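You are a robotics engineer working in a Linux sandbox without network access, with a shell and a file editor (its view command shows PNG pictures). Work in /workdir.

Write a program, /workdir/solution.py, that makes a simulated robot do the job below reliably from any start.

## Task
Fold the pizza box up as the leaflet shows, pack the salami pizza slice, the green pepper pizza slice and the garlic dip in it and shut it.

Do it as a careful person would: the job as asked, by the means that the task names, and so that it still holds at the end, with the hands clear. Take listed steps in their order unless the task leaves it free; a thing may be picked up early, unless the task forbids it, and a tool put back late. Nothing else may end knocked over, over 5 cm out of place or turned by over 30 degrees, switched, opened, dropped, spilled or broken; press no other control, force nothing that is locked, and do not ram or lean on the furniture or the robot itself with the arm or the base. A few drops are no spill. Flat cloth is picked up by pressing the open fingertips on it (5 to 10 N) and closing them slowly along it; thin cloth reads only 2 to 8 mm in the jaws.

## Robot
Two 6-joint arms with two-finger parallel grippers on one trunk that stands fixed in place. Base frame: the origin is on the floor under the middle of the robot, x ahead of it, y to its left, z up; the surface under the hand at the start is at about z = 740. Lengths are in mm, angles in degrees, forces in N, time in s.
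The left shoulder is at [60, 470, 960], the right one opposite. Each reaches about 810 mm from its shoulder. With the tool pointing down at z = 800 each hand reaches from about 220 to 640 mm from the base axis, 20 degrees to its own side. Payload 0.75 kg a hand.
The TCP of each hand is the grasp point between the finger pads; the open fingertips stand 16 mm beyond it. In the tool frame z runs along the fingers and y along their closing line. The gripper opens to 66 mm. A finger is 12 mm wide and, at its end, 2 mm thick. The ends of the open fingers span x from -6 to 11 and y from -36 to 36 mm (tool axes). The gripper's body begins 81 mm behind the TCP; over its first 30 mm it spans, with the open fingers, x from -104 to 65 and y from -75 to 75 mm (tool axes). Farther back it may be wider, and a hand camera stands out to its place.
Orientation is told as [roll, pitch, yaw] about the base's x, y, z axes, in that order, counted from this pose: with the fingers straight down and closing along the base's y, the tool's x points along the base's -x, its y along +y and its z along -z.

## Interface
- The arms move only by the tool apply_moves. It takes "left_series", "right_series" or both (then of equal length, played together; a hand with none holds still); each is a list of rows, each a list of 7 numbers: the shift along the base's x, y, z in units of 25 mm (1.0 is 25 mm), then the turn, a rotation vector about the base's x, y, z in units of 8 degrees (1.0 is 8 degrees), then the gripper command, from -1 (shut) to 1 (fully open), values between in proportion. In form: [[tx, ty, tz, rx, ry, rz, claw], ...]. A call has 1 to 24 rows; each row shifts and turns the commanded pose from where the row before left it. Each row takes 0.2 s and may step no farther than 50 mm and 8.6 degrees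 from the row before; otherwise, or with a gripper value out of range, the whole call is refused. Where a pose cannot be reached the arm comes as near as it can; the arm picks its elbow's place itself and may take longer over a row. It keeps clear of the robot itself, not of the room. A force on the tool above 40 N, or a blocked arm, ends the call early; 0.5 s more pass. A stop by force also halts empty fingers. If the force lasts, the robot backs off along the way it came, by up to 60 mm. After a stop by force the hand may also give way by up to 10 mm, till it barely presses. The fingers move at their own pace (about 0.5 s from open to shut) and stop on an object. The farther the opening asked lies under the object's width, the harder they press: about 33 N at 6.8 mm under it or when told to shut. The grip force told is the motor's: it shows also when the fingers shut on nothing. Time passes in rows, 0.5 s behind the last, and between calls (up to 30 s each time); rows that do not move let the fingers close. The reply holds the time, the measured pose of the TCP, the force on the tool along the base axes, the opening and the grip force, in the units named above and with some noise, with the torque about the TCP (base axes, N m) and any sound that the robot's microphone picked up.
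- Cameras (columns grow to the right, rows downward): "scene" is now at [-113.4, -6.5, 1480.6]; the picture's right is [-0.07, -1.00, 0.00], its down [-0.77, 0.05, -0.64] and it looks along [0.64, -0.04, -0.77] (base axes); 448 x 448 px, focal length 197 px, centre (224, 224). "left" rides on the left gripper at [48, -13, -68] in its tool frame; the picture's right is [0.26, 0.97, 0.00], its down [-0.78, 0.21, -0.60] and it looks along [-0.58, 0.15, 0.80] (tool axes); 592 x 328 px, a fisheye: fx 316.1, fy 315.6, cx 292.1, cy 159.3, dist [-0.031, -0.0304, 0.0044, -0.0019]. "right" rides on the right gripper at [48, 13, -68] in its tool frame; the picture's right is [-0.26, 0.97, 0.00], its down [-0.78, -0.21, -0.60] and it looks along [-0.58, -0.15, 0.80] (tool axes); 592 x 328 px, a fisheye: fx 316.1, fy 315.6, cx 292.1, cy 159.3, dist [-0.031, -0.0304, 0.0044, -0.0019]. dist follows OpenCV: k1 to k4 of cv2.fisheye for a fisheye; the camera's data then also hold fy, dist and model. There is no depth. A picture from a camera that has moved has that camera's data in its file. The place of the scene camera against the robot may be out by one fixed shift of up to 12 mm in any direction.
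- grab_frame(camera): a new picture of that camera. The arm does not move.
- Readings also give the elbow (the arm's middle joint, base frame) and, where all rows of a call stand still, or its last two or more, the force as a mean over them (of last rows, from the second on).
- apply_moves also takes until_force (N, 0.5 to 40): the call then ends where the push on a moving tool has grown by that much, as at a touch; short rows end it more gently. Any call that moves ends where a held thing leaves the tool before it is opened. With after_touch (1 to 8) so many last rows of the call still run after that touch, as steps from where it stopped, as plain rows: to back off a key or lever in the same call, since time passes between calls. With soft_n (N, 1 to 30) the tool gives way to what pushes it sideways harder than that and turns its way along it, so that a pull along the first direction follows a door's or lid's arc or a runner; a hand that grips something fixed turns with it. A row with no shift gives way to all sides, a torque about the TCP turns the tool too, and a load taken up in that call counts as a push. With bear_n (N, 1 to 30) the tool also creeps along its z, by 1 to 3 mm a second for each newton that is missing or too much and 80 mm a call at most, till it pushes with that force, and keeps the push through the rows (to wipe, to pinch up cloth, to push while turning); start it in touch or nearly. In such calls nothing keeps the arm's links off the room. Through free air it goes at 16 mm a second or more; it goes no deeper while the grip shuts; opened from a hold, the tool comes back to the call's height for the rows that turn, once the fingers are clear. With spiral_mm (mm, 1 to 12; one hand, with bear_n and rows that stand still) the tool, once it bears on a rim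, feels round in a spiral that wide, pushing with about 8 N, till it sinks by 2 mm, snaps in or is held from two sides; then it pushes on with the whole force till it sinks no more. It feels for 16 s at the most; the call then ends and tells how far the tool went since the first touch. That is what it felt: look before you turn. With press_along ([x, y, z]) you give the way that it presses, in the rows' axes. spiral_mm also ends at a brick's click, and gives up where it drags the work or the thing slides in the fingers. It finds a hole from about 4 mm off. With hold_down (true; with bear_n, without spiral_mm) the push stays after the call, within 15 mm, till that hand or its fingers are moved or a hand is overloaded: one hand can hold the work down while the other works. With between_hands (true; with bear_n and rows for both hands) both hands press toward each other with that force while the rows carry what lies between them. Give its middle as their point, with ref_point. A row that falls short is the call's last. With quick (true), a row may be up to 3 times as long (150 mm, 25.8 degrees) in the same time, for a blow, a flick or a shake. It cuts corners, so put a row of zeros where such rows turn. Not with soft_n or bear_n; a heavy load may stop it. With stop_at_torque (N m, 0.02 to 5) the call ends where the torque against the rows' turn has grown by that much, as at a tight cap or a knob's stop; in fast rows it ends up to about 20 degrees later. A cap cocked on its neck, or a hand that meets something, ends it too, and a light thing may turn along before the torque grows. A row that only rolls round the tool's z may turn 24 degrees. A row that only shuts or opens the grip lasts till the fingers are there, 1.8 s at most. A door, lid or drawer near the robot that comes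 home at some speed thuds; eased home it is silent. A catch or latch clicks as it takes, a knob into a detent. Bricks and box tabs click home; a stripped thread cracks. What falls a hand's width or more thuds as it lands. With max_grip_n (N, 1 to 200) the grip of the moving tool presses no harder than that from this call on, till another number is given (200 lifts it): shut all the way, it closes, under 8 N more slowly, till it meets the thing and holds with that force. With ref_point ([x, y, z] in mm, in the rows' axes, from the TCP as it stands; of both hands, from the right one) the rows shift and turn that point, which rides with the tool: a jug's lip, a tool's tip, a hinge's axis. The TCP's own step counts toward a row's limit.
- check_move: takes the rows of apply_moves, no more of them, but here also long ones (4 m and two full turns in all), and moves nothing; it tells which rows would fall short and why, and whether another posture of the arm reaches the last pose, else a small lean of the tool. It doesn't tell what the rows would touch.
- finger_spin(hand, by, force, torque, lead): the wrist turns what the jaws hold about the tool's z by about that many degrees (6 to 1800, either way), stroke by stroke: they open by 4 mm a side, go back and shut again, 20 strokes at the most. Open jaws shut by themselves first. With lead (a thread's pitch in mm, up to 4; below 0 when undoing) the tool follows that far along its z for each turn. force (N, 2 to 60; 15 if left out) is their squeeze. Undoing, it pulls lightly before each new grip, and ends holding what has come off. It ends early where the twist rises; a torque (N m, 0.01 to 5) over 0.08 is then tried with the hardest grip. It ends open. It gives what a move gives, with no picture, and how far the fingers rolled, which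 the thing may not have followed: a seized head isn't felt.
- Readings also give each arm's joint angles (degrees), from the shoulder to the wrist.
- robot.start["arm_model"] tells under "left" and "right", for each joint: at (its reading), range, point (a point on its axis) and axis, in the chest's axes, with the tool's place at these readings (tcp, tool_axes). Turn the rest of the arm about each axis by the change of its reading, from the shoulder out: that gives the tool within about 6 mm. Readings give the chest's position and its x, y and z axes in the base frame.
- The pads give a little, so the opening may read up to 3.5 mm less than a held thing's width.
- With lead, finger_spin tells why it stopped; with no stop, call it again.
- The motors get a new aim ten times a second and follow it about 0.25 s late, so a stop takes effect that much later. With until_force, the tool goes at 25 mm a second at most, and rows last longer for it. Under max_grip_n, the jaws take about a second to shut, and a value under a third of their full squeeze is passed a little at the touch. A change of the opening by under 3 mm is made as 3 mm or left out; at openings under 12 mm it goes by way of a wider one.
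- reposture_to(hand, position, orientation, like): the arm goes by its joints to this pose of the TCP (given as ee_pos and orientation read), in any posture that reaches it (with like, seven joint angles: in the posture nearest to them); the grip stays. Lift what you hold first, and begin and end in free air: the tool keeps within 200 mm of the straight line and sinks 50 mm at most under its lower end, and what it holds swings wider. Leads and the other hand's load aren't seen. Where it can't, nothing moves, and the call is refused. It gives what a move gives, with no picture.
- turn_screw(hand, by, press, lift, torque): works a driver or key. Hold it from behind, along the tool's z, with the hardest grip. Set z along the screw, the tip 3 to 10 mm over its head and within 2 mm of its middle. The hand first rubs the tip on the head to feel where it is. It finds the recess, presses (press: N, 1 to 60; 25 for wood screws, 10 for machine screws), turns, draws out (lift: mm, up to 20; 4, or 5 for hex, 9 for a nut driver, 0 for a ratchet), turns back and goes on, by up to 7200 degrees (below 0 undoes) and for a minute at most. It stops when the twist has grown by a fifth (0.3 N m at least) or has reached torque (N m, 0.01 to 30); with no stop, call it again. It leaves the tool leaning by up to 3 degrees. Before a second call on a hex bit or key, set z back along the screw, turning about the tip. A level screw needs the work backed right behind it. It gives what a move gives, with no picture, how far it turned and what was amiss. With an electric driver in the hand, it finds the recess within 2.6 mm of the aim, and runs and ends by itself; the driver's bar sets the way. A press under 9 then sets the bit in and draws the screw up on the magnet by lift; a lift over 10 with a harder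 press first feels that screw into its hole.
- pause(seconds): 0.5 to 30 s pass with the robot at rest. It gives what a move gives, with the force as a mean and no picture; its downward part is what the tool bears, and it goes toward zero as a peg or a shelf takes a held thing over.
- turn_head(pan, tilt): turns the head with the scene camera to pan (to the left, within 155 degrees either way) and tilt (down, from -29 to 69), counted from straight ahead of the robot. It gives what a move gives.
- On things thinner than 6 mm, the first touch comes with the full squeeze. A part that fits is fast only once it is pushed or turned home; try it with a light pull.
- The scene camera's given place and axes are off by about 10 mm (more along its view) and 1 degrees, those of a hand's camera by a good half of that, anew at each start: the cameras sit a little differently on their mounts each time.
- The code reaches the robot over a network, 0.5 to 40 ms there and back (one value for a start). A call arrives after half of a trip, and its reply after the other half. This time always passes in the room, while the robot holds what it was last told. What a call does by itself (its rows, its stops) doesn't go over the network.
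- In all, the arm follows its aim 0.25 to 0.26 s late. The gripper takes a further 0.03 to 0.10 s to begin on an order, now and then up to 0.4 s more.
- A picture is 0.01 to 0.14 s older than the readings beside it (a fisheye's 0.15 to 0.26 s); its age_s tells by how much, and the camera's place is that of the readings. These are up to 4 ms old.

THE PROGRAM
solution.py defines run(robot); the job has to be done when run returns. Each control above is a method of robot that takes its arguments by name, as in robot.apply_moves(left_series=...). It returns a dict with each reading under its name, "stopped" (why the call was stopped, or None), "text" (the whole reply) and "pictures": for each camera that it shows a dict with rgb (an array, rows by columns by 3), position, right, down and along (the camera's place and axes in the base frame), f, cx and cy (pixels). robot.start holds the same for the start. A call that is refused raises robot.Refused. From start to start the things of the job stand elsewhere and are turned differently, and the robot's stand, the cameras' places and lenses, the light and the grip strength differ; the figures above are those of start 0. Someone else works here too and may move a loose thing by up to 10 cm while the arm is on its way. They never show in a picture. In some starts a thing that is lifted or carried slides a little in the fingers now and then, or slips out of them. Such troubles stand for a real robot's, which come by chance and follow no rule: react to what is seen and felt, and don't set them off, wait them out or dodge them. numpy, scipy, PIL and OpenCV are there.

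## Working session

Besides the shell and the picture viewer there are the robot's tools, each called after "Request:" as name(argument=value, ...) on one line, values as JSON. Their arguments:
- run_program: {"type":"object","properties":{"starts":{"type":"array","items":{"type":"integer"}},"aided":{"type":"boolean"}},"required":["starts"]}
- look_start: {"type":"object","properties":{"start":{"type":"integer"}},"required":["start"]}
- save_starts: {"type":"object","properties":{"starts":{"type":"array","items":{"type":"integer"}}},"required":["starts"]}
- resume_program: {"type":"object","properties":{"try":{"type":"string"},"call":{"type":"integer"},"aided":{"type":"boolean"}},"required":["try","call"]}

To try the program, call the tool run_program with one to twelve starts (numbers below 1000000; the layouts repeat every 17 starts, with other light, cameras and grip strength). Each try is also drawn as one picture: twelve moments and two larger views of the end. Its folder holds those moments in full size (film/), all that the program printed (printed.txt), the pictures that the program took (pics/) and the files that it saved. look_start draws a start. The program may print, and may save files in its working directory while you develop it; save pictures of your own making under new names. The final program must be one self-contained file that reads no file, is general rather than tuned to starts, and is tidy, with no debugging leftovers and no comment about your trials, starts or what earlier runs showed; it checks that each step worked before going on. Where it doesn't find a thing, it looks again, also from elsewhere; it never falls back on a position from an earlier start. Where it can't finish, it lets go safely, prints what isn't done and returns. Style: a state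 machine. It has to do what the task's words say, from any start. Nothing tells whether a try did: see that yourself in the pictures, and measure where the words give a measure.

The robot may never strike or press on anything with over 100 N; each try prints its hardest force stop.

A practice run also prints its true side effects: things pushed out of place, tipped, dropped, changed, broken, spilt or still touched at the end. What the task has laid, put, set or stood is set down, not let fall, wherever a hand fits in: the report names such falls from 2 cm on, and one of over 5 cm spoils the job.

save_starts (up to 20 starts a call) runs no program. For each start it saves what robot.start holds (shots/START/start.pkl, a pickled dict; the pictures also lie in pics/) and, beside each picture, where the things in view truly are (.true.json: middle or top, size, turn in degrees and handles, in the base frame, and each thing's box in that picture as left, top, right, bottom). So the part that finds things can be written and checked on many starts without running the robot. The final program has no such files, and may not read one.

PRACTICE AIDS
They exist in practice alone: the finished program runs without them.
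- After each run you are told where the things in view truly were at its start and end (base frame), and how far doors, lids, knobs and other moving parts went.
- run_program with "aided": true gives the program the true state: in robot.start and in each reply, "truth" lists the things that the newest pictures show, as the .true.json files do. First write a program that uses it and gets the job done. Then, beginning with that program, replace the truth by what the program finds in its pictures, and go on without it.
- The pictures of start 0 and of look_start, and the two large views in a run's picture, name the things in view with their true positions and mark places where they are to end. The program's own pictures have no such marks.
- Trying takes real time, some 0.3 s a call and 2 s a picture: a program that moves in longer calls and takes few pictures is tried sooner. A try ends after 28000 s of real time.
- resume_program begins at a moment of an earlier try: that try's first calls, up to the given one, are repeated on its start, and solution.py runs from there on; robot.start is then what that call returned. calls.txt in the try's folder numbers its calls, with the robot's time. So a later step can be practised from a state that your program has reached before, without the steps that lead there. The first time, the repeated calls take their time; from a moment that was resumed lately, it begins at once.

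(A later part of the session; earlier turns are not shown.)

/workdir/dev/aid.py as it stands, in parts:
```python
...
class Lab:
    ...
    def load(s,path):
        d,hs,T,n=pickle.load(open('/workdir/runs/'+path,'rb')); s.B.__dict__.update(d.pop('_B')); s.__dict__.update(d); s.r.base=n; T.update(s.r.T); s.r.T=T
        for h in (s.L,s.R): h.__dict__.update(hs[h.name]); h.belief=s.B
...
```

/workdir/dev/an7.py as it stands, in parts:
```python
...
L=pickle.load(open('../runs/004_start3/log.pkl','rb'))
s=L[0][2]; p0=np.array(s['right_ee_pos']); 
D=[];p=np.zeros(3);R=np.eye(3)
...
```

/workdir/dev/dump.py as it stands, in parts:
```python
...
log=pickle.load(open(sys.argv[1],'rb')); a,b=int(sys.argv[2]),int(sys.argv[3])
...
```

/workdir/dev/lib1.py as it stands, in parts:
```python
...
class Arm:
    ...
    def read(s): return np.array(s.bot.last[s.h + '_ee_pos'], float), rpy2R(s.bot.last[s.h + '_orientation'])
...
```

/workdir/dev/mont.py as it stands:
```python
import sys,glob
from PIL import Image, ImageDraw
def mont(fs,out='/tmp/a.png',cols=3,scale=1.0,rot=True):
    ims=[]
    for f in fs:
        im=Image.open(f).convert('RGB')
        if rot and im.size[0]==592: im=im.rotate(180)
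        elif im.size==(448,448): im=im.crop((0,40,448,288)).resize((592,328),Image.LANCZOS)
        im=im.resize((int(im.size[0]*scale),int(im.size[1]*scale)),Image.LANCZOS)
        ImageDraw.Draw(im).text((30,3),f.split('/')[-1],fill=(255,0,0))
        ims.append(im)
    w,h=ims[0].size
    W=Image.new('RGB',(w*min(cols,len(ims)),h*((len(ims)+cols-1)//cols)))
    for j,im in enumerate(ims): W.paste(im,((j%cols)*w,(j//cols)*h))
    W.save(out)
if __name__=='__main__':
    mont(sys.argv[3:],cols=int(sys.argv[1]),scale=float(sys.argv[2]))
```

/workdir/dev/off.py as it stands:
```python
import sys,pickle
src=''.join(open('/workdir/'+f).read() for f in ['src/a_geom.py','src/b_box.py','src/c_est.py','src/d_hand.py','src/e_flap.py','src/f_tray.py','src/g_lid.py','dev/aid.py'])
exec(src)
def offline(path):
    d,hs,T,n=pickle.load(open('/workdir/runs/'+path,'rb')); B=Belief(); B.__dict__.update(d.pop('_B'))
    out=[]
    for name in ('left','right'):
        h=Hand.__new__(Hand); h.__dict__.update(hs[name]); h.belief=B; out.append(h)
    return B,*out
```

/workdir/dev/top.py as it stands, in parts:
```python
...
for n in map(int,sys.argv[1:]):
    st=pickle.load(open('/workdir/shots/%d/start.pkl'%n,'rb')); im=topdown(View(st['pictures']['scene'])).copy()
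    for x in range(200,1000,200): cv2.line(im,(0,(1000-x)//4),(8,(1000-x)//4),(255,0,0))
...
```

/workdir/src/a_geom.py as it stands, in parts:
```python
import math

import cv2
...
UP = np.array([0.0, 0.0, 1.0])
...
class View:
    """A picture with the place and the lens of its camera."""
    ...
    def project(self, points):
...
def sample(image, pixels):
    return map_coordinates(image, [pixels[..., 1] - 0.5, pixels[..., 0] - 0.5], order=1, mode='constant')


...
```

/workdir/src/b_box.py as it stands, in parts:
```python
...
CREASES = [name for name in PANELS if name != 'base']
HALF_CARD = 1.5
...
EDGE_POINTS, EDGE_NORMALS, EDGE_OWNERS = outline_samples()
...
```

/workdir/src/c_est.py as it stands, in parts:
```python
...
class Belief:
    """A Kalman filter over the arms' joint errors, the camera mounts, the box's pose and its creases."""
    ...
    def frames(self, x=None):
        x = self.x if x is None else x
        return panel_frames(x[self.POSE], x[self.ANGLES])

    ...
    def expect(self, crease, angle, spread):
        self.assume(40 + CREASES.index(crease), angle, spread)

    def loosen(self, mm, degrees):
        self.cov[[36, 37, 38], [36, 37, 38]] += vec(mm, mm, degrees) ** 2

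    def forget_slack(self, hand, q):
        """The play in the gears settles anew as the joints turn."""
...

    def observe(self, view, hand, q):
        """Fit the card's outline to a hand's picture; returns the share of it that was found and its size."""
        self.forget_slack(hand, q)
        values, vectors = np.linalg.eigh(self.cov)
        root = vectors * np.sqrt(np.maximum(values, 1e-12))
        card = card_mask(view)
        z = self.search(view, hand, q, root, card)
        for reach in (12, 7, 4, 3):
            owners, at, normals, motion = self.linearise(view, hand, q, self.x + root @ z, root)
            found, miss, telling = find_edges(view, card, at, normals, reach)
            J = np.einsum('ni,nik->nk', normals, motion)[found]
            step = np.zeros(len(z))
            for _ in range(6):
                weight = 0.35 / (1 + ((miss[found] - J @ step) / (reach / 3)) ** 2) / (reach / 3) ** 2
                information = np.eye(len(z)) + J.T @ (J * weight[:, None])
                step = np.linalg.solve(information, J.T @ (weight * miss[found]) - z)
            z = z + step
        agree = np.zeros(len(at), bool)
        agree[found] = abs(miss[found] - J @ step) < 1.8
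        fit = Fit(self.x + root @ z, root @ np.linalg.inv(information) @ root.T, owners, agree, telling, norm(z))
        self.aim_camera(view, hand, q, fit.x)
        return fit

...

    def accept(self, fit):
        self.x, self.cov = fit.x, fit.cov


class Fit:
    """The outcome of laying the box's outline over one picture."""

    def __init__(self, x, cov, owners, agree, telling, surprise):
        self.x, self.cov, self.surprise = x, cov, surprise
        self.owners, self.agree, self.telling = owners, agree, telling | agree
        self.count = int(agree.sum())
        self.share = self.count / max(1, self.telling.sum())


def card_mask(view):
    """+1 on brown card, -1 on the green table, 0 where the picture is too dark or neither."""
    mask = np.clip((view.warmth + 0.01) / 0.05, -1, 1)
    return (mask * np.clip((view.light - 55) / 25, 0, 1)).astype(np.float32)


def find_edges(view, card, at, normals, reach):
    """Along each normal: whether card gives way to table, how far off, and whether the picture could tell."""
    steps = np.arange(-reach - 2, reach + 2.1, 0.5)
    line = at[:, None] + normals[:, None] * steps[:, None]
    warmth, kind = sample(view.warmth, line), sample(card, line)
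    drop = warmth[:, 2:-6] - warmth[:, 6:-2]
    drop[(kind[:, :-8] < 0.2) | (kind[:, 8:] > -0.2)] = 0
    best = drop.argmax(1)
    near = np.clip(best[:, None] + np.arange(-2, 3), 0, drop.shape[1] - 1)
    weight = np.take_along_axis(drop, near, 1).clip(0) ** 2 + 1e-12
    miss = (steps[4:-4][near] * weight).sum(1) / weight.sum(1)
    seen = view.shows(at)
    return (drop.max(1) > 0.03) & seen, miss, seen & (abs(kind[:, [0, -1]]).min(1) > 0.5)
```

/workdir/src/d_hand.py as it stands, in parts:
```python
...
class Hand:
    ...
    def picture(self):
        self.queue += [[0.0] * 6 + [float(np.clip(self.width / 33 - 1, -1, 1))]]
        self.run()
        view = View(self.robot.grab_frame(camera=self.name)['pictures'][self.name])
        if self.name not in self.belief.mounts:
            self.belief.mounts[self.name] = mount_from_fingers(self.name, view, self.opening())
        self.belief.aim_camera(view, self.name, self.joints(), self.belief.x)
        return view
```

Request:
resume_program(try="054_start15", call=581, aided=true)

```text
start 15: the program ran to its end; ended at 1177 s after 48 calls; force stops 0; side effects: none; picture: runs/055_start15/film.png
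truly, at the start (base frame, mm): pizza box middle [409.0, -217.0, 741.0], turned -8.0 degrees; salami pizza slice middle [542.0, 241.0, 761.0], turned -90.0 degrees; pizza box inside top [409.0, -216.0, 743.0], turned -8.0 degrees; green pepper pizza slice middle [455.0, 239.0, 761.0], turned 90.0 degrees; garlic dip middle [360.0, 240.0, 764.0], turned -90.0 degrees; pizza serving board middle [450.0, 240.0, 746.0], turned -90.0 degrees; pizza box left back ear middle [316.0, -86.0, 741.0], turned to 0.0 degrees (shut 90.0, open 0.0); pizza box lid flap middle [458.0, 113.0, 741.0], turned to 0.0 degrees (shut 90.0, open 0.0); pizza box left lid wing middle [343.0, 26.0, 741.0], turned to 0.0 degrees (shut 90.0, open 0.0); pizza box left side middle [299.0, -201.0, 741.0], turned to 0.0 degrees (shut 90.0, open 0.0); pizza box back wall middle [426.0, -102.0, 741.0], turned to -0.0 degrees (shut 90.0, open 0.0); pizza box lid middle [442.0, 8.0, 741.0], turned to 0.0 degrees (shut 90.0, open 0.0); pizza box right lid wing middle [543.0, -4.0, 741.0], turned to 0.0 degrees (shut 90.0, open 0.0); pizza box left front ear middle [282.0, -317.0, 741.0], turned to -0.0 degrees (shut 90.0, open 0.0); pizza box right back ear middle [536.0, -119.0, 741.0], turned to 0.0 degrees (shut 90.0, open 0.0); pizza box front wall middle [392.0, -332.0, 741.0], turned to -0.0 degrees (shut 90.0, open 0.0)
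truly, at the end (base frame, mm): salami pizza slice middle [542.0, 241.0, 761.0], turned -90.0 degrees; green pepper pizza slice middle [455.0, 239.0, 761.0], turned 90.0 degrees; garlic dip middle [360.0, 240.0, 764.0], turned -90.0 degrees; pizza box wall top middle [421.0, 5.0, 791.0], turned to 87.8 degrees (shut 90.0, open 0.0); pizza box lid flap middle [420.0, -4.0, 777.0], turned to 88.6 degrees (shut 90.0, open 0.0); pizza box inner wall middle [420.0, 1.0, 767.0], turned to 91.3 degrees (shut 90.0, open 0.0); pizza box front wall middle [421.0, 8.0, 766.0], turned to 89.4 degrees (shut 90.0, open 0.0); pizza box lid middle [411.0, -91.0, 794.0], turned to 90.6 degrees (shut 90.0, open 0.0); pizza box left lid wing middle [490.0, -95.0, 775.0], turned to 99.4 degrees (shut 90.0, open 0.0); pizza box left side middle [498.0, -92.0, 766.0], turned to 89.6 degrees (shut 90.0, open 0.0); pizza box right lid wing middle [329.0, -78.0, 775.0], turned to 88.0 degrees (shut 90.0, open 0.0); pizza box right side middle [326.0, -75.0, 766.0], turned to 90.4 degrees (shut 90.0, open 0.0); pizza serving board middle [450.0, 240.0, 746.0], turned -90.0 degrees; pizza box back wall middle [402.0, -176.0, 766.0], turned to 87.3 degrees (shut 90.0, open 0.0); pizza box leaflet middle [807.0, -117.0, 873.0], turned -90.0 degrees
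truly, parts that move: pizza box left back ear turns from 90 (shut) to 0 (open) degrees: 0 at the start, 0 to 0 on the way, 0 at the end; pizza box lid flap turns from 90 (shut) to 0 (open) degrees: 0 at the start, 0 to 121.4 on the way, 88.6 at the end; pizza box left lid wing turns from 90 (shut) to 0 (open) degrees: 0 at the start, 0 to 99.8 on the way, 99.4 at the end; pizza box left side turns from 90 (shut) to 0 (open) degrees: 0 at the start, 0 to 89.7 on the way, 89.6 at the end; pizza box back wall turns from 90 (shut) to 0 (open) degrees: -0 at the start, -0 to 90.6 on the way, 87.3 at the end; pizza box lid turns from 90 (shut) to 0 (open) degrees: 0 at the start, 0 to 94.6 on the way, 90.6 at the end; pizza box right lid wing turns from 90 (shut) to 0 (open) degrees: 0 at the start, 0 to 88.4 on the way, 88 at the end; pizza box left front ear turns from 90 (shut) to 0 (open) degrees: -0 at the start, -0 to -0 on the way, -0 at the end
start back=87.0 lid=86.6 flap=91.7 wing+=88.1 wing-=99.7 F [ 1.  0. -4.]
30s back=87.0 lid=86.6 flap=91.7 wing+=88.1 wing-=99.7 F [ 0.  0. -3.]
press6 back=87.7 lid=94.5 flap=91.6 wing+=88.0 wing-=99.7 F [1. 0. 5.]
off back=87.4 lid=91.2 flap=91.0 wing+=88.0 wing-=99.6 F [ 1.  0. -4.]
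press30 back=87.6 lid=94.6 flap=90.7 wing+=88.0 wing-=99.6 F [ 4.  4. 24.]
off back=87.3 lid=89.9 flap=90.4 wing+=88.0 wing-=99.5 F [ 0.  0. -4.]
press12 back=87.8 lid=94.4 flap=90.4 wing+=88.0 wing-=99.4 F [ 3.  4. 13.]
off back=87.3 lid=90.6 flap=88.6 wing+=88.0 wing-=99.4 F [ 2.  2. -2.]
30s back=87.3 lid=90.6 flap=88.6 wing+=88.0 wing-=99.4 F [ 2.  2. -3.]
```

```bash
cd /workdir; cat > /tmp/l.py <<'E'
import json,glob
for s in range(17):
    T={}
    for f in glob.glob('shots/%d/pics/*.true.json'%s):
        for t in json.load(open(f))['things']: T[t['name']]=t
    g=lambda n:(('%4.0f %4.0f %4.0f'%(*T[n]['centre'][:2],T[n].get('yaw',0))) if n in T else '      -       ')
    print('%2d'%s,'box',g('pizza box'),'| board',g('pizza serving board'),'| sal',g('salami pizza slice'),'| pep',g('green pepper pizza slice'),'| dip',g('garlic dip'),'| leaf',g('pizza box leaflet'), [n for n in T if not n.startswith('pizza') and 'slice' not in n and 'dip' not in n])
E
python3 /tmp/l.py; ls shots/0/pics; python3 dev/mont.py 3 0.66 shots/{0,1,2,3,4,5,6,7,8}/pics/000_left.png
```

```text
 0 box  539 -265    5 | board       -        | sal  636  243  -90 | pep  549  242   90 | dip  454  243  -90 | leaf       -        []
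 1 box  496 -273   10 | board  550  240  -90 | sal  642  241  -90 | pep  555  239   90 | dip  460  240  -90 | leaf       -        []
 2 box  264 -195   -5 | board  350  290  -90 | sal  442  290  -90 | pep  355  289   90 | dip  260  290  -90 | leaf       -        []
 3 box  329  -65   -5 | board  348  450  -89 | sal  440  452  -89 | pep  353  450   91 | dip  258  449  -89 | leaf       -        []
 4 box  352 -178   -9 | board  400  290  -90 | sal  492  290  -90 | pep  405  289   90 | dip  310  290  -90 | leaf       -        []
 5 box  289  -90   11 | board  350  390  -90 | sal  442  391  -90 | pep  355  389   90 | dip  260  390  -90 | leaf       -        []
 6 box  393 -162    0 | board  450  290  -90 | sal  542  290  -90 | pep  455  289   90 | dip  360  290  -90 | leaf       -        []
 7 box  406  -88    3 | board       -        | sal  542  391  -90 | pep  455  389   90 | dip  360  390  -90 | leaf       -        []
 8 box  339 -186   22 | board  400  290  -90 | sal  492  291  -90 | pep  405  289   90 | dip  310  290  -90 | leaf       -        []
 9 box  322 -167   12 | board  397  344  -90 | sal  489  345  -90 | pep  402  344   90 | dip  307  345  -90 | leaf       -        []
10 box  466 -218   -1 | board  450  290  -90 | sal  542  290  -90 | pep  455  289   90 | dip  360  290  -90 | leaf       -        []
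11 box  485 -262    7 | board  542  303  -91 | sal  634  302  -91 | pep  547  302   89 | dip  452  304  -91 | leaf       -        []
12 box  306 -211   -7 | board  350  290  -90 | sal  442  291  -90 | pep  355  289   90 | dip  260  290  -90 | leaf       -        []
13 box  309 -257  -15 | board  350  240  -90 | sal  442  241  -90 | pep  355  239   90 | dip  260  240  -90 | leaf       -        []
14 box  358 -113    6 | board  400  340  -90 | sal  492  341  -90 | pep  405  339   90 | dip  310  340  -90 | leaf       -        []
15 box  409 -217   -8 | board  450  240  -90 | sal  542  241  -90 | pep  455  239   90 | dip  360  240  -90 | leaf       -        []
16 box  328 -195    6 | board  400  290  -90 | sal  492  290  -90 | pep  405  289   90 | dip  310  290  -90 | leaf       -        []
000_left.json
000_left.png
000_left.true.json
000_right.json
000_right.png
000_right.true.json
000_scene.json
000_scene.png
000_scene.true.json
```

View /tmp/a.png

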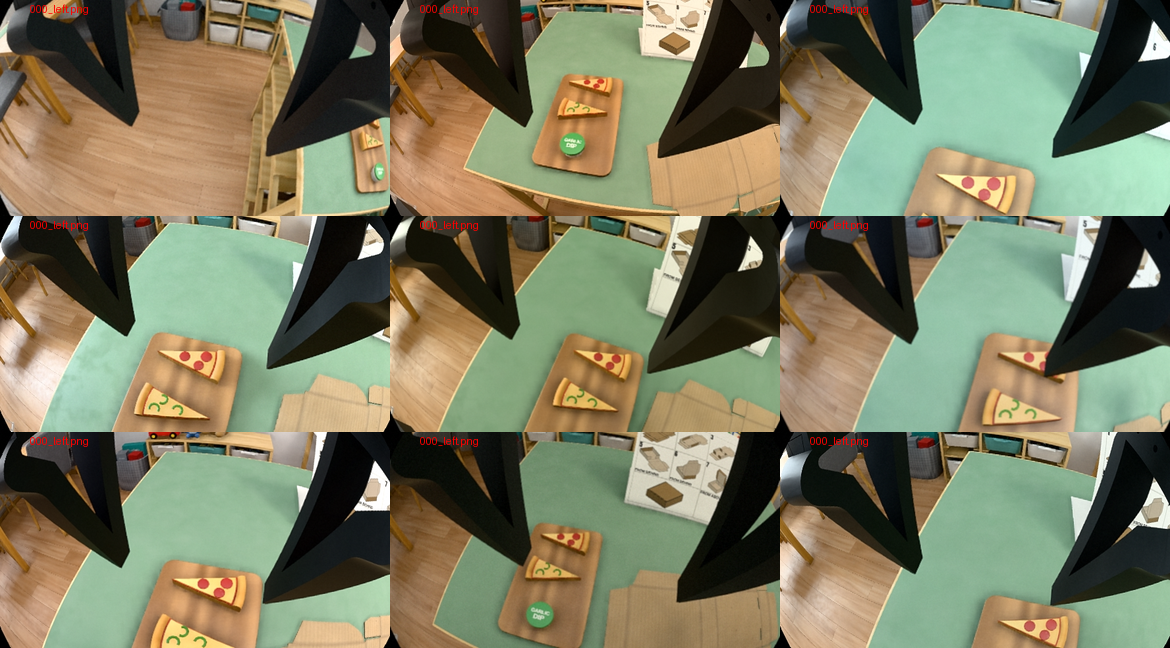

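```bash
cd /workdir; cat > /tmp/t.py <<'E'
exec(open('/workdir/dev/off.py').read())
ims=[]
for s in range(17):
    st=pickle.load(open('shots/%d/start.pkl'%s,'rb')); v=View(st['pictures']['scene'])
    xs=np.arange(1200,100,-5.); ys=np.arange(750,-800,-5.)
    P=np.stack([*np.meshgrid(xs,ys,indexing='ij'),np.full((len(xs),len(ys)),740.)],-1)
    px=v.project(P); im=np.stack([sample(v.rgb[...,k].astype(float),px) for k in range(3)],-1).astype(np.uint8)
    cv2.putText(im,str(s),(3,14),0,0.5,(255,0,0),1); ims.append(im)
    print(s,np.round(st['left_ee_pos']),np.round(st['right_ee_pos']),np.round(v.place),st.get('head pan, tilt'),round(v.focal[0]))
ims+= [ims[0]*0]*3
cv2.imwrite('/tmp/a.png',np.vstack([np.hstack(ims[k:k+4]) for k in range(0,20,4)])[...,::-1])
E
python3 /tmp/t.py
```

```text
0 [ 331.  712. 1065.] [ 363. -206. 1026.] [-113.   -6. 1481.] [-4.0, 50.5] 197
1 [ 318.  157. 1067.] [ 331. -122. 1039.] [-102.  -10. 1498.] [-5.2, 40.7] 187
2 [433. 265. 977.] [ 347.  -57. 1017.] [-141.   -6. 1456.] [-5.3, 68.3] 202
3 [ 349.  401. 1003.] [282.  49. 953.] [-122.   36. 1479.] [23.1, 51.3] 206
4 [ 364.  308. 1049.] [350. -37. 994.] [-122.    9. 1471.] [6.3, 56.5] 202
5 [333. 443. 981.] [350.   1. 953.] [-111.   15. 1484.] [8.8, 48.1] 192
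6 [440. 282. 978.] [348. -47. 971.] [-133.    8. 1461.] [6.1, 63.7] 181
7 [ 322.  306. 1082.] [347. -49. 954.] [-116.   35. 1485.] [21.2, 47.6] 169
8 [ 453.  362. 1003.] [ 280.  -69. 1053.] [-131.   11. 1463.] [7.9, 62.1] 212
9 [376. 301. 978.] [350.  -0. 953.] [-116.   17. 1479.] [10.6, 51.2] 198
10 [ 410.  238. 1021.] [ 339.  -96. 1027.] [-121.   13. 1472.] [8.5, 55.7] 203
11 [ 325.  140. 1015.] [ 274.  -92. 1076.] [-127.    6. 1466.] [4.2, 60.3] 171
12 [376. 306. 978.] [350. -20. 992.] [-113.    3. 1480.] [1.6, 50.7] 223
13 [ 394.  204. 1012.] [ 324. -140. 1049.] [-140.   -7. 1456.] [-6.4, 68.0] 204
14 [ 440.  401. 1011.] [350. -12. 975.] [-133.   19. 1463.] [14.7, 62.5] 184
15 [ 369.  197. 1016.] [ 281.  -64. 1030.] [-107.   -8. 1489.] [-4.8, 45.4] 204
16 [ 357.  218. 1050.] [ 338. -100.  998.] [-132.    6. 1462.] [4.6, 63.2] 204
```

View /tmp/a.png

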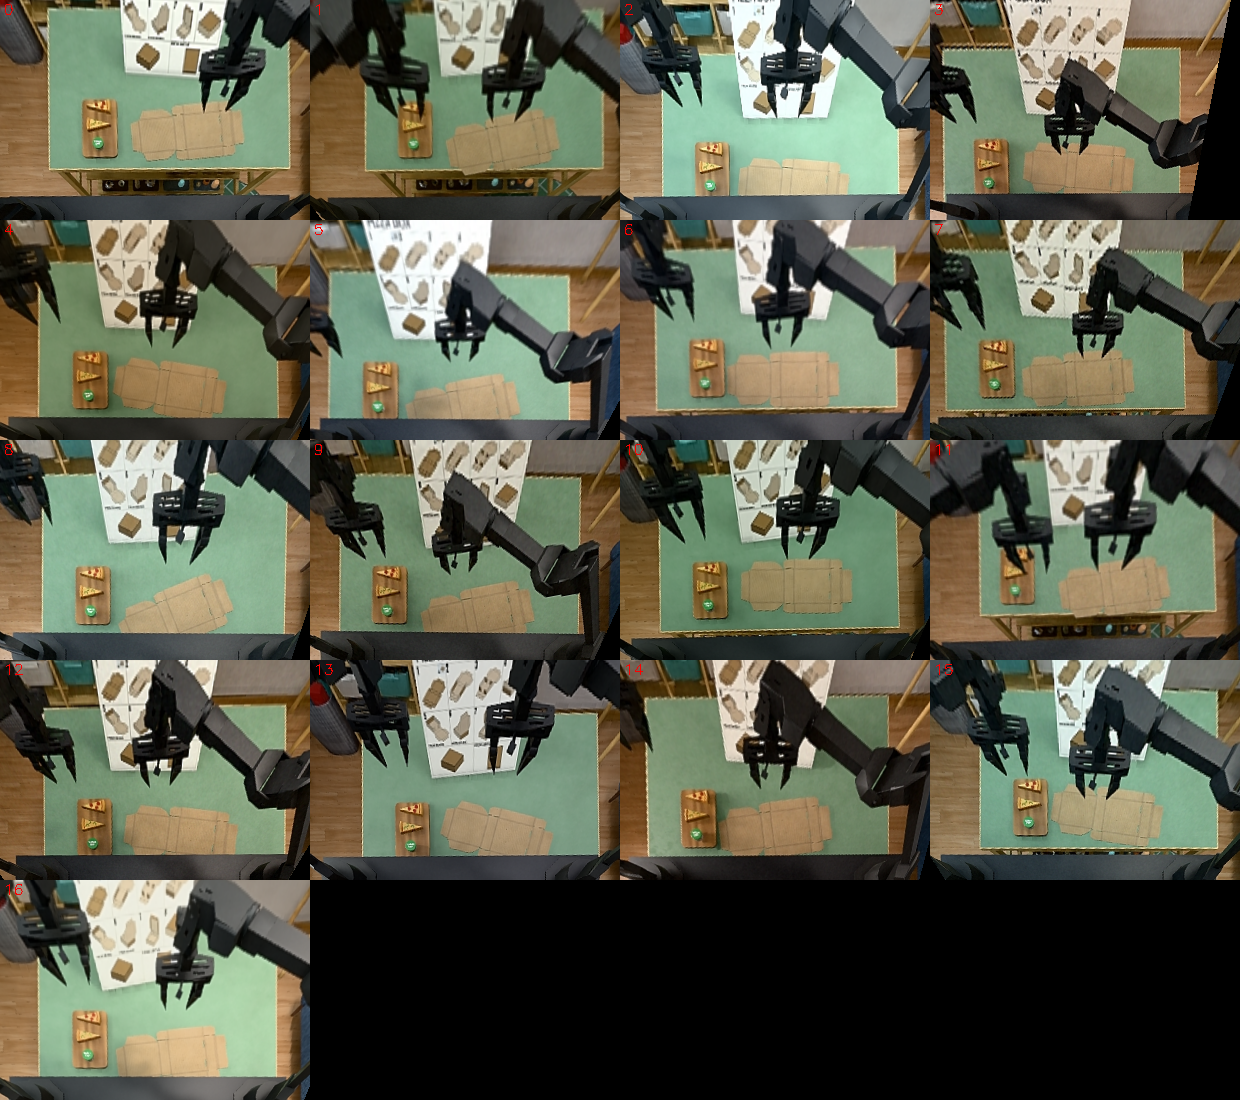

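```bash
cd /workdir; cat dev/dump.py; cat > /tmp/t.py <<'E'
import pickle,glob
for d in sorted(glob.glob('runs/0*')):
    try: log=pickle.load(open(d+'/log.pkl','rb'))
    except Exception as e: continue
    n=sum(1 for x in log if x[0]=='note' and x[1][0]=='belief')
    if n: print(d[5:],n,end='; ')
E
python3 /tmp/t.py; du -sh runs; df -h /workdir | tail -1; free -g | head -2
```

```text
import pickle,sys
exec(open('/workdir/dev/base0.py').read()); exec(open('/workdir/dev/kin.py').read())
np.set_printoptions(precision=1,suppress=True,linewidth=220)
log=pickle.load(open(sys.argv[1],'rb')); a,b=int(sys.argv[2]),int(sys.argv[3])
def short(k): k=k.replace('pizza box ',''); return ''.join(w[0] for w in k.split()) if ' ' in k else k
for i,(n,kw,r) in enumerate(log):
    if not a<=i<b: continue
    if n=='note': continue
    hs=[h for h in ('left','right') if h+'_series' in kw or n=='start']
    t=r.get('truth'); t=(t['things'] if isinstance(t,dict) else t) or []
    bx=[x for x in t if x['name']=='pizza box']
    s=' '.join('%s=%.0f'%(short(x['name']),x['now']) for x in t if abs(x.get('now',0))>1)
    if n=='grab_frame': print(i,'pic',kw['camera'],s); continue
    print(i,' '.join('%s%d %s %s F%s o%.0f'%(h[0],len(kw.get(h+'_series',[])),np.array(r[h+'_ee_pos']),np.array(r[h+'_orientation']).round().astype(int),np.array(r[h+'_wrist_force']).round().astype(int),r[h+'_opening']) for h in hs),(bx[0]['centre'],bx[0]['yaw'],bx[0].get('tilt')) if bx else '',s,r.get('stopped') or '')
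010_start14 7; 011_start14 5; 012_start14 5; 013_start14 5; 014_start14 7; 015_start15 2; 016_start15 7; 017_start15 8; 018_start15 5; 019_start15 5; 020_start15 17; 021_start15 4; 022_start15 10; 023_start15 12; 024_start15 6; 025_start15 7; 026_start15 11; 027_start15 11; 028_start15 10; 029_start15 2; 030_start15 5; 031_start15 2; 032_start15 7; 033_start15 13; 034_start15 1; 035_start15 1; 036_start15 5; 037_start15 1; 038_start15 1; 039_start15 9; 040_start15 2; 041_start15 2; 042_start15 5; 043_start15 4; 045_start15 2; 046_start15 4; 047_start15 1; 049_start15 18; 050_start15 14; 051_start15 1; 052_start15 4; 053_start15 1; 054_start15 1; 706M	runs
/dev/vda        252G  2.2G   79G   3% /
               total        used        free      shared  buff/cache   available
Mem:               3           0           3           0           0           3
```

```bash
cd /workdir; python3 - <<'E'
s=open('src/c_est.py').read()
s=s.replace('''    def accept(self, fit):
        self.x, self.cov = fit.x, fit.cov
''','''    def accept(self, fit):
        self.x, self.cov = fit.x, fit.cov

    def explain(self, view, hand, q, guesses):
        """The best fit to a picture, starting from each guess in turn; a guess gives creases an angle and a spread."""
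        self.forget_slack(hand, q)
        card, fits = card_mask(view), []
        for guess in guesses:
            trial = self.variant()
            for crease, (angle, spread) in guess.items():
                trial.expect(crease, angle, spread)
            fit = trial.observe(view, hand, q, card)
            fit.cover = float((card * shadow(view.project, trial.frames(fit.x), card.shape)).sum())
            fits.append(fit)
        return max(fits, key=lambda fit: fit.cover + 60 * (2 * fit.count - fit.telling.sum()) - 20 * fit.surprise ** 2)

    def variant(self, pose=None):
        """A copy, with the box at another place and yaw if these are given."""
        other = copy.copy(self)
        other.x, other.cov = self.x.copy(), self.cov.copy()
        if pose is not None:
            other.x[36:39] = pose
        return other
''')
s=s.replace('''    def observe(self, view, hand, q):
        """Fit the card's outline to a hand's picture; returns the share of it that was found and its size."""
        self.forget_slack(hand, q)
        values, vectors = np.linalg.eigh(self.cov)
        root = vectors * np.sqrt(np.maximum(values, 1e-12))
        card = card_mask(view)
''','''    def observe(self, view, hand, q, card):
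        """Fit the card's outline to a hand's picture."""
        values, vectors = np.linalg.eigh(self.cov)
        root = vectors * np.sqrt(np.maximum(values, 1e-12))
''')
s=s.replace('''def find_edges(''','''def shadow(project, frames, shape):
    """Which pixels of a picture the card covers."""
    image = np.zeros(shape, np.uint8)
    for k, (R, origin) in enumerate(zip(*frames)):
        for level in (-HALF_CARD, HALF_CARD):
            pixels = project((EDGE_POINTS[EDGE_OWNERS == k] + level * UP) @ R.T + origin) - 0.5
            cv2.fillPoly(image, [np.round(pixels.clip(-2000, 2000) * 8).astype(np.int32)], 1, shift=3)
    return image


def find_edges(''')
open('src/c_est.py','w').write(s)
s=open('src/a_geom.py').read()
open('src/a_geom.py','w').write(s.replace('import math\n','import copy\nimport math\n',1))
E
cat > dev/vt.py <<'E'
exec(open('/workdir/dev/off.py').read())
import time
for d in sys.argv[1:]:
    log=pickle.load(open('runs/%s/log.pkl'%d,'rb')); prev=None
    for i,(n,kw,r) in enumerate(log):
        if n!='note' or kw[0]!='belief': continue
        _,hand,q,x,cov,mounts=kw; j=i-1
        while log[j][0]!='grab_frame': j-=1
        v=View(log[j][2]['pictures'][hand]); B=Belief(); B.x,B.cov,B.mounts=x.copy(),cov.copy(),mounts
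        ang=x[40:].copy()
        ch=[k for k in range(14) if prev is not None and abs(ang[k]-prev[k])>6]; prev=ang
        if len(ch)!=1: continue
        c=CREASES[ch[0]]; B.loosen(2,1); t=time.time()
        f=B.explain(v,hand,q,[{c:(a,10)} for a in (0,28,60,90)])
        print(d[:3],i,c,'true %.0f est %.1f sd %.1f'%(ang[ch[0]],f.x[40+ch[0]],f.cov[40+ch[0],40+ch[0]]**.5),'n',f.count,'%.2f %.1f'%(f.share,f.surprise),'%.1fs'%(time.time()-t))
E
python3 dev/vt.py 026_start15 027_start15 028_start15 032_start15 033_start15 049_start15 050_start15 052_start15
```

```text
026 16 side- true 10 est 6.8 sd 2.7 n 85 1.00 1.0 1.2s
026 26 side- true 26 est 27.7 sd 2.2 n 71 0.95 0.6 1.2s
026 47 side- true 32 est 33.9 sd 1.8 n 74 0.99 1.0 1.2s
026 61 side- true 74 est 73.4 sd 1.2 n 65 0.98 1.7 1.2s
026 94 front ear+ true 76 est 90.0 sd 10.0 n 112 0.96 1.0 1.3s
026 104 front ear- true 76 est 0.0 sd 10.0 n 110 0.98 0.6 1.2s
026 115 back ear- true 76 est 60.0 sd 10.0 n 77 0.95 0.9 1.1s
027 16 side- true 10 est 6.6 sd 2.6 n 81 1.00 1.0 1.2s
027 48 side- true 29 est 31.3 sd 1.9 n 79 0.99 1.1 1.2s
027 61 side- true 72 est 72.7 sd 1.0 n 99 0.98 1.4 1.2s
027 83 front ear+ true 80 est 90.0 sd 10.0 n 112 0.95 0.6 1.3s
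027 93 front ear- true 80 est -0.0 sd 10.0 n 111 0.98 0.5 1.2s
027 103 back ear- true 81 est -0.0 sd 10.0 n 77 0.95 1.1 1.2s
028 25 front ear+ true 80 est 60.0 sd 10.0 n 109 0.95 0.7 1.3s
028 37 front ear- true 80 est 0.0 sd 10.0 n 111 0.98 0.6 1.2s
028 46 back ear- true 81 est 60.0 sd 10.0 n 78 0.96 0.9 1.1s
028 54 back ear+ true 79 est 79.3 sd 2.2 n 59 0.83 1.3 1.1s
028 69 inner true 17 est 13.2 sd 2.0 n 30 0.88 1.4 1.1s
028 79 inner true 29 est 27.0 sd 2.1 n 26 0.76 0.4 1.1s
028 91 inner true 75 est 75.2 sd 1.1 n 43 0.91 1.6 1.0s
032 64 side- true 84 est 88.4 sd 6.5 n 78 1.00 0.5 1.2s
033 27 front ear+ true 80 est 60.0 sd 10.0 n 121 0.94 0.7 1.4s
033 42 front ear- true 80 est 0.0 sd 10.0 n 122 1.00 0.6 1.3s
033 53 back ear- true 80 est 28.0 sd 10.0 n 72 0.94 0.8 1.2s
033 62 back ear+ true 80 est 90.0 sd 10.0 n 58 0.82 0.8 1.1s
033 75 inner true 16 est 12.7 sd 2.0 n 45 0.92 1.4 1.1s
033 86 inner true 30 est 27.4 sd 2.1 n 30 0.81 0.4 1.1s
033 99 inner true 74 est 74.3 sd 1.0 n 43 0.91 1.5 1.1s
049 101 wing- true 11 est 3.8 sd 4.1 n 79 0.91 0.9 1.5s
049 111 wing- true 25 est 19.8 sd 3.2 n 94 1.00 1.2 1.5s
049 122 wing- true 65 est 61.9 sd 1.2 n 92 0.99 0.9 1.4s
049 136 wing- true 104 est 88.7 sd 8.5 n 89 0.97 0.6 1.4s
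049 151 flap true 22 est 22.9 sd 2.7 n 44 1.00 0.8 1.1s
050 16 wing+ true 29 est 24.9 sd 2.0 n 123 0.98 0.7 1.5s
050 27 wing+ true 73 est 69.9 sd 1.1 n 116 0.99 1.5 1.5s
050 36 wing+ true 86 est 88.7 sd 8.9 n 107 0.99 0.5 1.5s
050 65 wing- true 29 est 25.3 sd 2.6 n 88 0.99 0.7 1.4s
050 80 wing- true 64 est 61.2 sd 1.2 n 89 1.00 0.5 1.4s
050 89 wing- true 100 est 89.9 sd 8.4 n 93 0.99 0.6 1.4s
050 106 flap true 30 est 30.5 sd 2.4 n 43 1.00 0.8 1.0s
050 120 flap true 74 est 74.1 sd 1.0 n 41 1.00 1.5 1.1s
050 131 flap true 94 est 93.4 sd 1.1 n 34 0.97 0.9 1.0s
052 22 back ear+ true 93 est 60.0 sd 10.0 n 130 0.99 0.8 1.3s
052 36 back ear- true 93 est 61.3 sd 9.9 n 98 1.00 0.8 1.4s
```

```bash
cd /workdir; for f in 27 28 35 36 37 38; do echo "--- e$f"; cat dev/e$f.py; done; for r in 046 047 048; do echo == $r; cat runs/${r}_start15/printed.txt | cut -c1-150; done
```

```text
--- e27
def main(X):
    X.load('032_start15/ck_d.pkl'); A=X.R; B=X.B
    X.L.move(X.L.goal()+70*UP).run(True)
    drag(X,A,(0,0),(372,-320))
    A.travel(B.place(vec(60,-90,110)),X.O(50),width=66).run(True); see(X,A)
    X.L.travel(B.place(vec(0,330,130)),rot_z(-50)@rot([0,-15,0])@DOWNWARD,width=66).run(True); see(X,X.L)
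    pin(B,X.L,(0,310),22); H=Hand.note; Hand.note=lambda *a:0
    for n in ('front ear+','front ear-','back ear-','back ear+'):
        A.travel(B.place(vec(60 if '+' in n else -60,-90 if 'front' in n else 60,110)),X.O(50),width=66).run(True); see(X,A)
        fold_ear(B,A,n,158)
    Hand.note=H; see(X,A); print(X.r.state())
    X.ckpt('e')
    fold(X,Flap(X.B,A,'inner',0),55,most=6,end=135); X.ckpt('f')
    raise_front(B,A)
    A.travel(B.place(vec(0,-140,130)),X.O(20),width=66).run(True); see(X,A); print(X.r.state()); X.ckpt('g')
    roll_inner_wall(B,A)
    A.travel(B.place(vec(0,-90,130)),X.O(20),width=66).run(True); see(X,A); print(X.r.state()); X.ckpt('h')
--- e28
def main(X):
    X.load('033_start15/ck_g.pkl'); A=X.R; B=X.B
    roll_inner_wall(B,A)
    A.travel(B.place(vec(0,-90,130)),X.O(20),width=66).run(True); see(X,A); print(X.r.state()); X.ckpt('h')
--- e35
def main(X):
    X.load('039_start15/ck_j.pkl'); A=X.R; B=X.B; L=X.L
    A.move(A.goal()+70*UP).run(True)
    L.move(L.goal()+60*UP+vec(0,60,0)).run(True)
    carry(B,A,[vec(410,-130,-180)])
    peek(X,A,0,-60); peek(X,L,0,-260,130)
    F=Front(B,L); print(F.upright.round(2)[:,[0,2]].T*100)
    F.hold_down(A); A.note('hold'); peek(X,L,0,-240,100); X.ckpt('k')
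    Front(B,L).lift_edge(13); peek(X,L,0,-240,100); print(X.r.state()); X.ckpt('l')
    if B.angle('top')+B.angle('inner')<8: return
    Front(B,L).bend_top(); peek(X,L,0,-240,100); print(X.r.state()); X.ckpt('m')
    if B.angle('top')<25: return
    A.move(A.goal()+20*UP).move(A.goal()+60*UP+60*B.direction(vec(0,1,0))).run(True); pin(B,A,(0,45),24,10); peek(X,L,0,-220,110);  X.ckpt('n')
    Front(B,L).roll(); peek(X,L,0,-170,130); print(X.r.state()); X.ckpt('o')
--- e36
def main(X):
    X.load('043_start15/ck_k.pkl'); A=X.R; B=X.B; L=X.L
    A.move(A.goal()+20*UP).move(A.goal()+70*UP+60*B.direction(vec(0,1,0))).run(True)
    F=Front(B,L); F.scoop(A); A.picture(); L.note('down')
    F.hold_down(A); A.note('hold'); L.picture(); L.note('held'); X.ckpt('l')
    F.bend_top(); peek(X,L,0,-240,100); print(X.r.state()); X.ckpt('m')
    if B.angle('top')<25: return
    A.move(A.goal()+20*UP).move(A.goal()+60*UP+60*B.direction(vec(0,1,0))).run(True); pin(B,A,(0,45),24,10); peek(X,L,0,-220,110);  X.ckpt('n')
    Front(B,L).roll(); peek(X,L,0,-170,130); print(X.r.state()); X.ckpt('o')
--- e37
def main(X):
    X.load('043_start15/ck_k.pkl'); A=X.R; B=X.B; L=X.L
    A.move(A.goal()+20*UP).move(A.goal()+70*UP+60*B.direction(vec(0,1,0))).run(True)
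    L.move(L.goal()+60*UP+vec(0,60,0)).run(True)
    carry(B,A,[vec(370,-90,-187)])
    peek(X,A,0,-60); peek(X,L,0,-240,110); X.ckpt('k')
    F=Front(B,L); print(F.ease(F.upright)); F.scoop(A); A.picture(); L.note('down')
    F.hold_down(A); A.note('hold'); X.ckpt('l')
    F.bend_top(); L.note('back')
    A.move(A.goal()+20*UP).move(A.goal()+60*UP+60*B.direction(vec(0,1,0))).run(True); pin(B,A,(0,45),24,15); A.note('pin')
    F.raise_wall(); peek(X,L,0,-200,130); print(X.r.state()); X.ckpt('n')
    Front(B,L).roll(); peek(X,L,0,-170,130); print(X.r.state()); X.ckpt('o')
--- e38
def main(X):
    X.load('046_start15/ck_n.pkl'); A=X.R; B=X.B; L=X.L
    X.r.ck=lambda: X.ckpt('p')
    F=Front(B,L); print(F.ease(F.upright),F.upright[:,2]*100); F.roll(); peek(X,L,0,-170,130); print(X.r.state()); X.ckpt('o')
== 046
CK k 312
9.589621612466829
under p1,-187,6 F-1,-0,-4 w30/0 368,-93,761 y173 t10 si+=83 fe+=93 be+=80 si-=87 fe-=93 be-=80
down p1,-187,6 F-1,-0,-4 w30/0 368,-95,744 y173 t1 fr=3 to=2 si+=83 fe+=93 be+=80 si-=87 fe-=93 be-=80
hold p1,-111,6 F-4,-1,22 w0/6 367,-95,742 y173 t0 to=9 in=7 si+=83 fe+=93 be+=80 si-=87 fe-=93 be-=80
CK l 328
bent p2,-146,38 F4,-8,3 w30/1 367,-95,742 y173 t0 to=69 in=13 si+=83 fe+=93 be+=80 si-=87 fe-=93 be-=80
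back p3,-181,4 F-1,1,2 w30/0 367,-95,742 y173 t0 to=32 si+=83 fe+=93 be+=80 si-=87 fe-=93 be-=80
pin p-1,46,4 F-0,-3,22 w0/6 365,-98,741 y173 t0 to=32 si+=83 fe+=93 be+=80 si-=87 fe-=93 be-=80
raise16 p5,-149,51 F-1,-1,-5 w30/1 365,-99,741 y173 t0 fr=14 to=51 in=5 si+=83 fe+=93 be+=80 si-=87 fe-=93 be-=80
raise50 p5,-110,76 F5,-7,1 w30/0 365,-99,741 y173 t0 fr=43 to=58 in=7 si+=83 fe+=93 be+=80 si-=87 fe-=93 be-=80
raise84 p4,-65,75 F5,-7,3 w30/0 365,-99,741 y173 t0 fr=72 to=65 in=8 si+=83 fe+=93 be+=80 si-=87 fe-=93 be-=80
365,-99,741 y173 t0 fr=33 to=33 si+=83 fe+=93 be+=80 si-=87 fe-=93 be-=80
CK n 342
up -92,79 p3,-89,77 F3,-7,3 w44/0 365,-99,741 y173 t0 fr=73 to=51 in=4 si+=83 fe+=93 be+=80 si-=87 fe-=93 be-=80
up -63,65 p3,-61,62 F5,-7,6 w44/0 365,-99,741 y173 t0 fr=91 to=67 in=10 si+=85 fe+=99 be+=80 si-=87 fe-=94 be-=80
up -57,48 p1,-59,43 F4,-3,7 w44/1 365,-99,741 y173 t0 fr=91 to=97 in=14 si+=91 fe+=95 be+=80 si-=90 fe-=94 be-=80
in20 t20 p1,-98,21 F5,-9,10 w36/3 365,-99,741 y173 t0 fr=91 to=98 in=27 si+=92 fe+=94 be+=80 si-=91 fe-=93 be-=80
stopped: stopped in row 2 (left hand): the held thing left the tool; 
in32 t18 p-0,-79,21 F-1,0,2 w34/2 365,-99,741 y173 t0 fr=91 to=98 in=40 si+=92 fe+=93 be+=80 si-=91 fe-=93 be-=80
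stopped: stopped in row 2 (left hand): the held thing left the tool; 
in45 t14 p-0,-80,18 F-2,2,2 w31/2 366,-99,741 y173 t0 fr=90 to=98 in=48 si+=92 fe+=92 be+=80 si-=91 fe-=92 be-=80
in60 t10 p0,-96,16 F3,-6,6 w23/7 366,-99,741 y173 t0 fr=90 to=98 in=59 si+=92 fe+=92 be+=80 si-=91 fe-=92 be-=80
in75 t6 p-0,-93,17 F2,-7,8 w22/32 365,-99,741 y173 t0 fr=90 to=98 in=60 si+=91 fe+=91 be+=80 si-=91 fe-=90 be-=80
in90 t9 p2,-90,18 F-6,6,4 w19/29 363,-99,741 y172 t0 fr=89 to=89 in=74 si+=91 fe+=90 be+=80 si-=90 fe-=90 be-=80
squeezed p2,-91,18 F1,-1,13 w18/28 363,-99,741 y172 t0 fr=89 to=87 in=76 si+=91 fe+=90 be+=80 si-=90 fe-=90 be-=80
365,-91,742 y172 t0 fr=51 to=56 in=39 si+=85 fe+=89 be+=80 si-=88 fe-=89 be-=80
CK o 358
== 047
2.3947501326751706 [ 27.4  -3.2 -96.1]
up p4,-59,43 F5,-5,7 w44/0 365,-99,741 y173 t0 fr=91 to=97 in=13 si+=91 fe+=95 be+=80 si-=90 fe-=94 be-=80
down p1,-68,21 F4,-9,5 w28/1 365,-99,741 y173 t0 fr=90 to=98 in=53 si+=92 fe+=92 be+=80 si-=91 fe-=92 be-=80
CK p 345
in68 p1,-73,22 F-3,4,3 w19/24 365,-99,741 y173 t0 fr=91 to=82 in=80 si+=92 fe+=93 be+=80 si-=90 fe-=92 be-=80
in82 p-0,-78,23 F-1,1,4 w12/14 366,-99,741 y173 t0 fr=90 to=69 in=104 si+=92 fe+=91 be+=80 si-=90 fe-=91 be-=80
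in94 p-1,-82,24 F-0,-0,5 w8/21 366,-100,741 y173 t0 fr=90 to=68 in=112 si+=91 fe+=90 be+=80 si-=90 fe-=90 be-=80
in104 p-1,-84,24 F-3,1,3 w9/33 366,-100,741 y173 t0 fr=90 to=68 in=112 si+=91 fe+=90 be+=80 si-=90 fe-=90 be-=80
in90 p-1,-84,23 F6,-11,10 w8/33 366,-100,741 y173 t0 fr=90 to=76 in=105 si+=91 fe+=90 be+=80 si-=90 fe-=90 be-=80
366,-100,741 y173 t0 fr=90 to=76 in=103 si+=91 fe+=90 be+=80 si-=90 fe-=90 be-=80
CK o 354
== 048
above p0,-85,62 F-1,2,2 w30/0 366,-100,741 y173 t0 fr=90 to=76 in=103 si+=91 fe+=90 be+=80 si-=90 be-=80
SOUND [1.0, 0.0, 0.0005], [0.0, 1.0, -0.0003], [-0.0005, 0.0003, 1.0]]
head pan, tilt: [-4.8, 45.4]
heard: click, click
stops so far: 2, the hardest at 42 N
f5 p0,-85,58 F2,-2,16 w30/0 366,-100,741 y173 t0 fr=91 to=81 in=98 si+=89 fe+=91 be+=80 si-=89 be-=80
f12 p0,-85,58 F0,-1,20 w29/0 366,-100,741 y173 t0 fr=90 to=81 in=98 si+=89 fe+=91 be+=80 si-=89 be-=80
f18 p0,-85,58 F3,-5,24 w29/0 366,-100,741 y173 t0 fr=90 to=81 in=98 si+=89 fe+=91 be+=80 si-=89 be-=80
f24 p0,-85,58 F0,-2,28 w29/0 366,-100,741 y173 t0 fr=90 to=81 in=98 si+=89 fe+=91 be+=80 si-=89 be-=80
f30 p1,-85,58 F1,-1,32 w29/0 366,-100,741 y173 t0 fr=90 to=81 in=98 si+=89 fe+=91 be+=80 si-=89 be-=80
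off p2,-86,110 F0,-0,-3 w30/0 366,-100,741 y173 t0 fr=90 to=81 in=98 si+=89 fe+=90 be+=80 si-=89 be-=80
CK q 364
```

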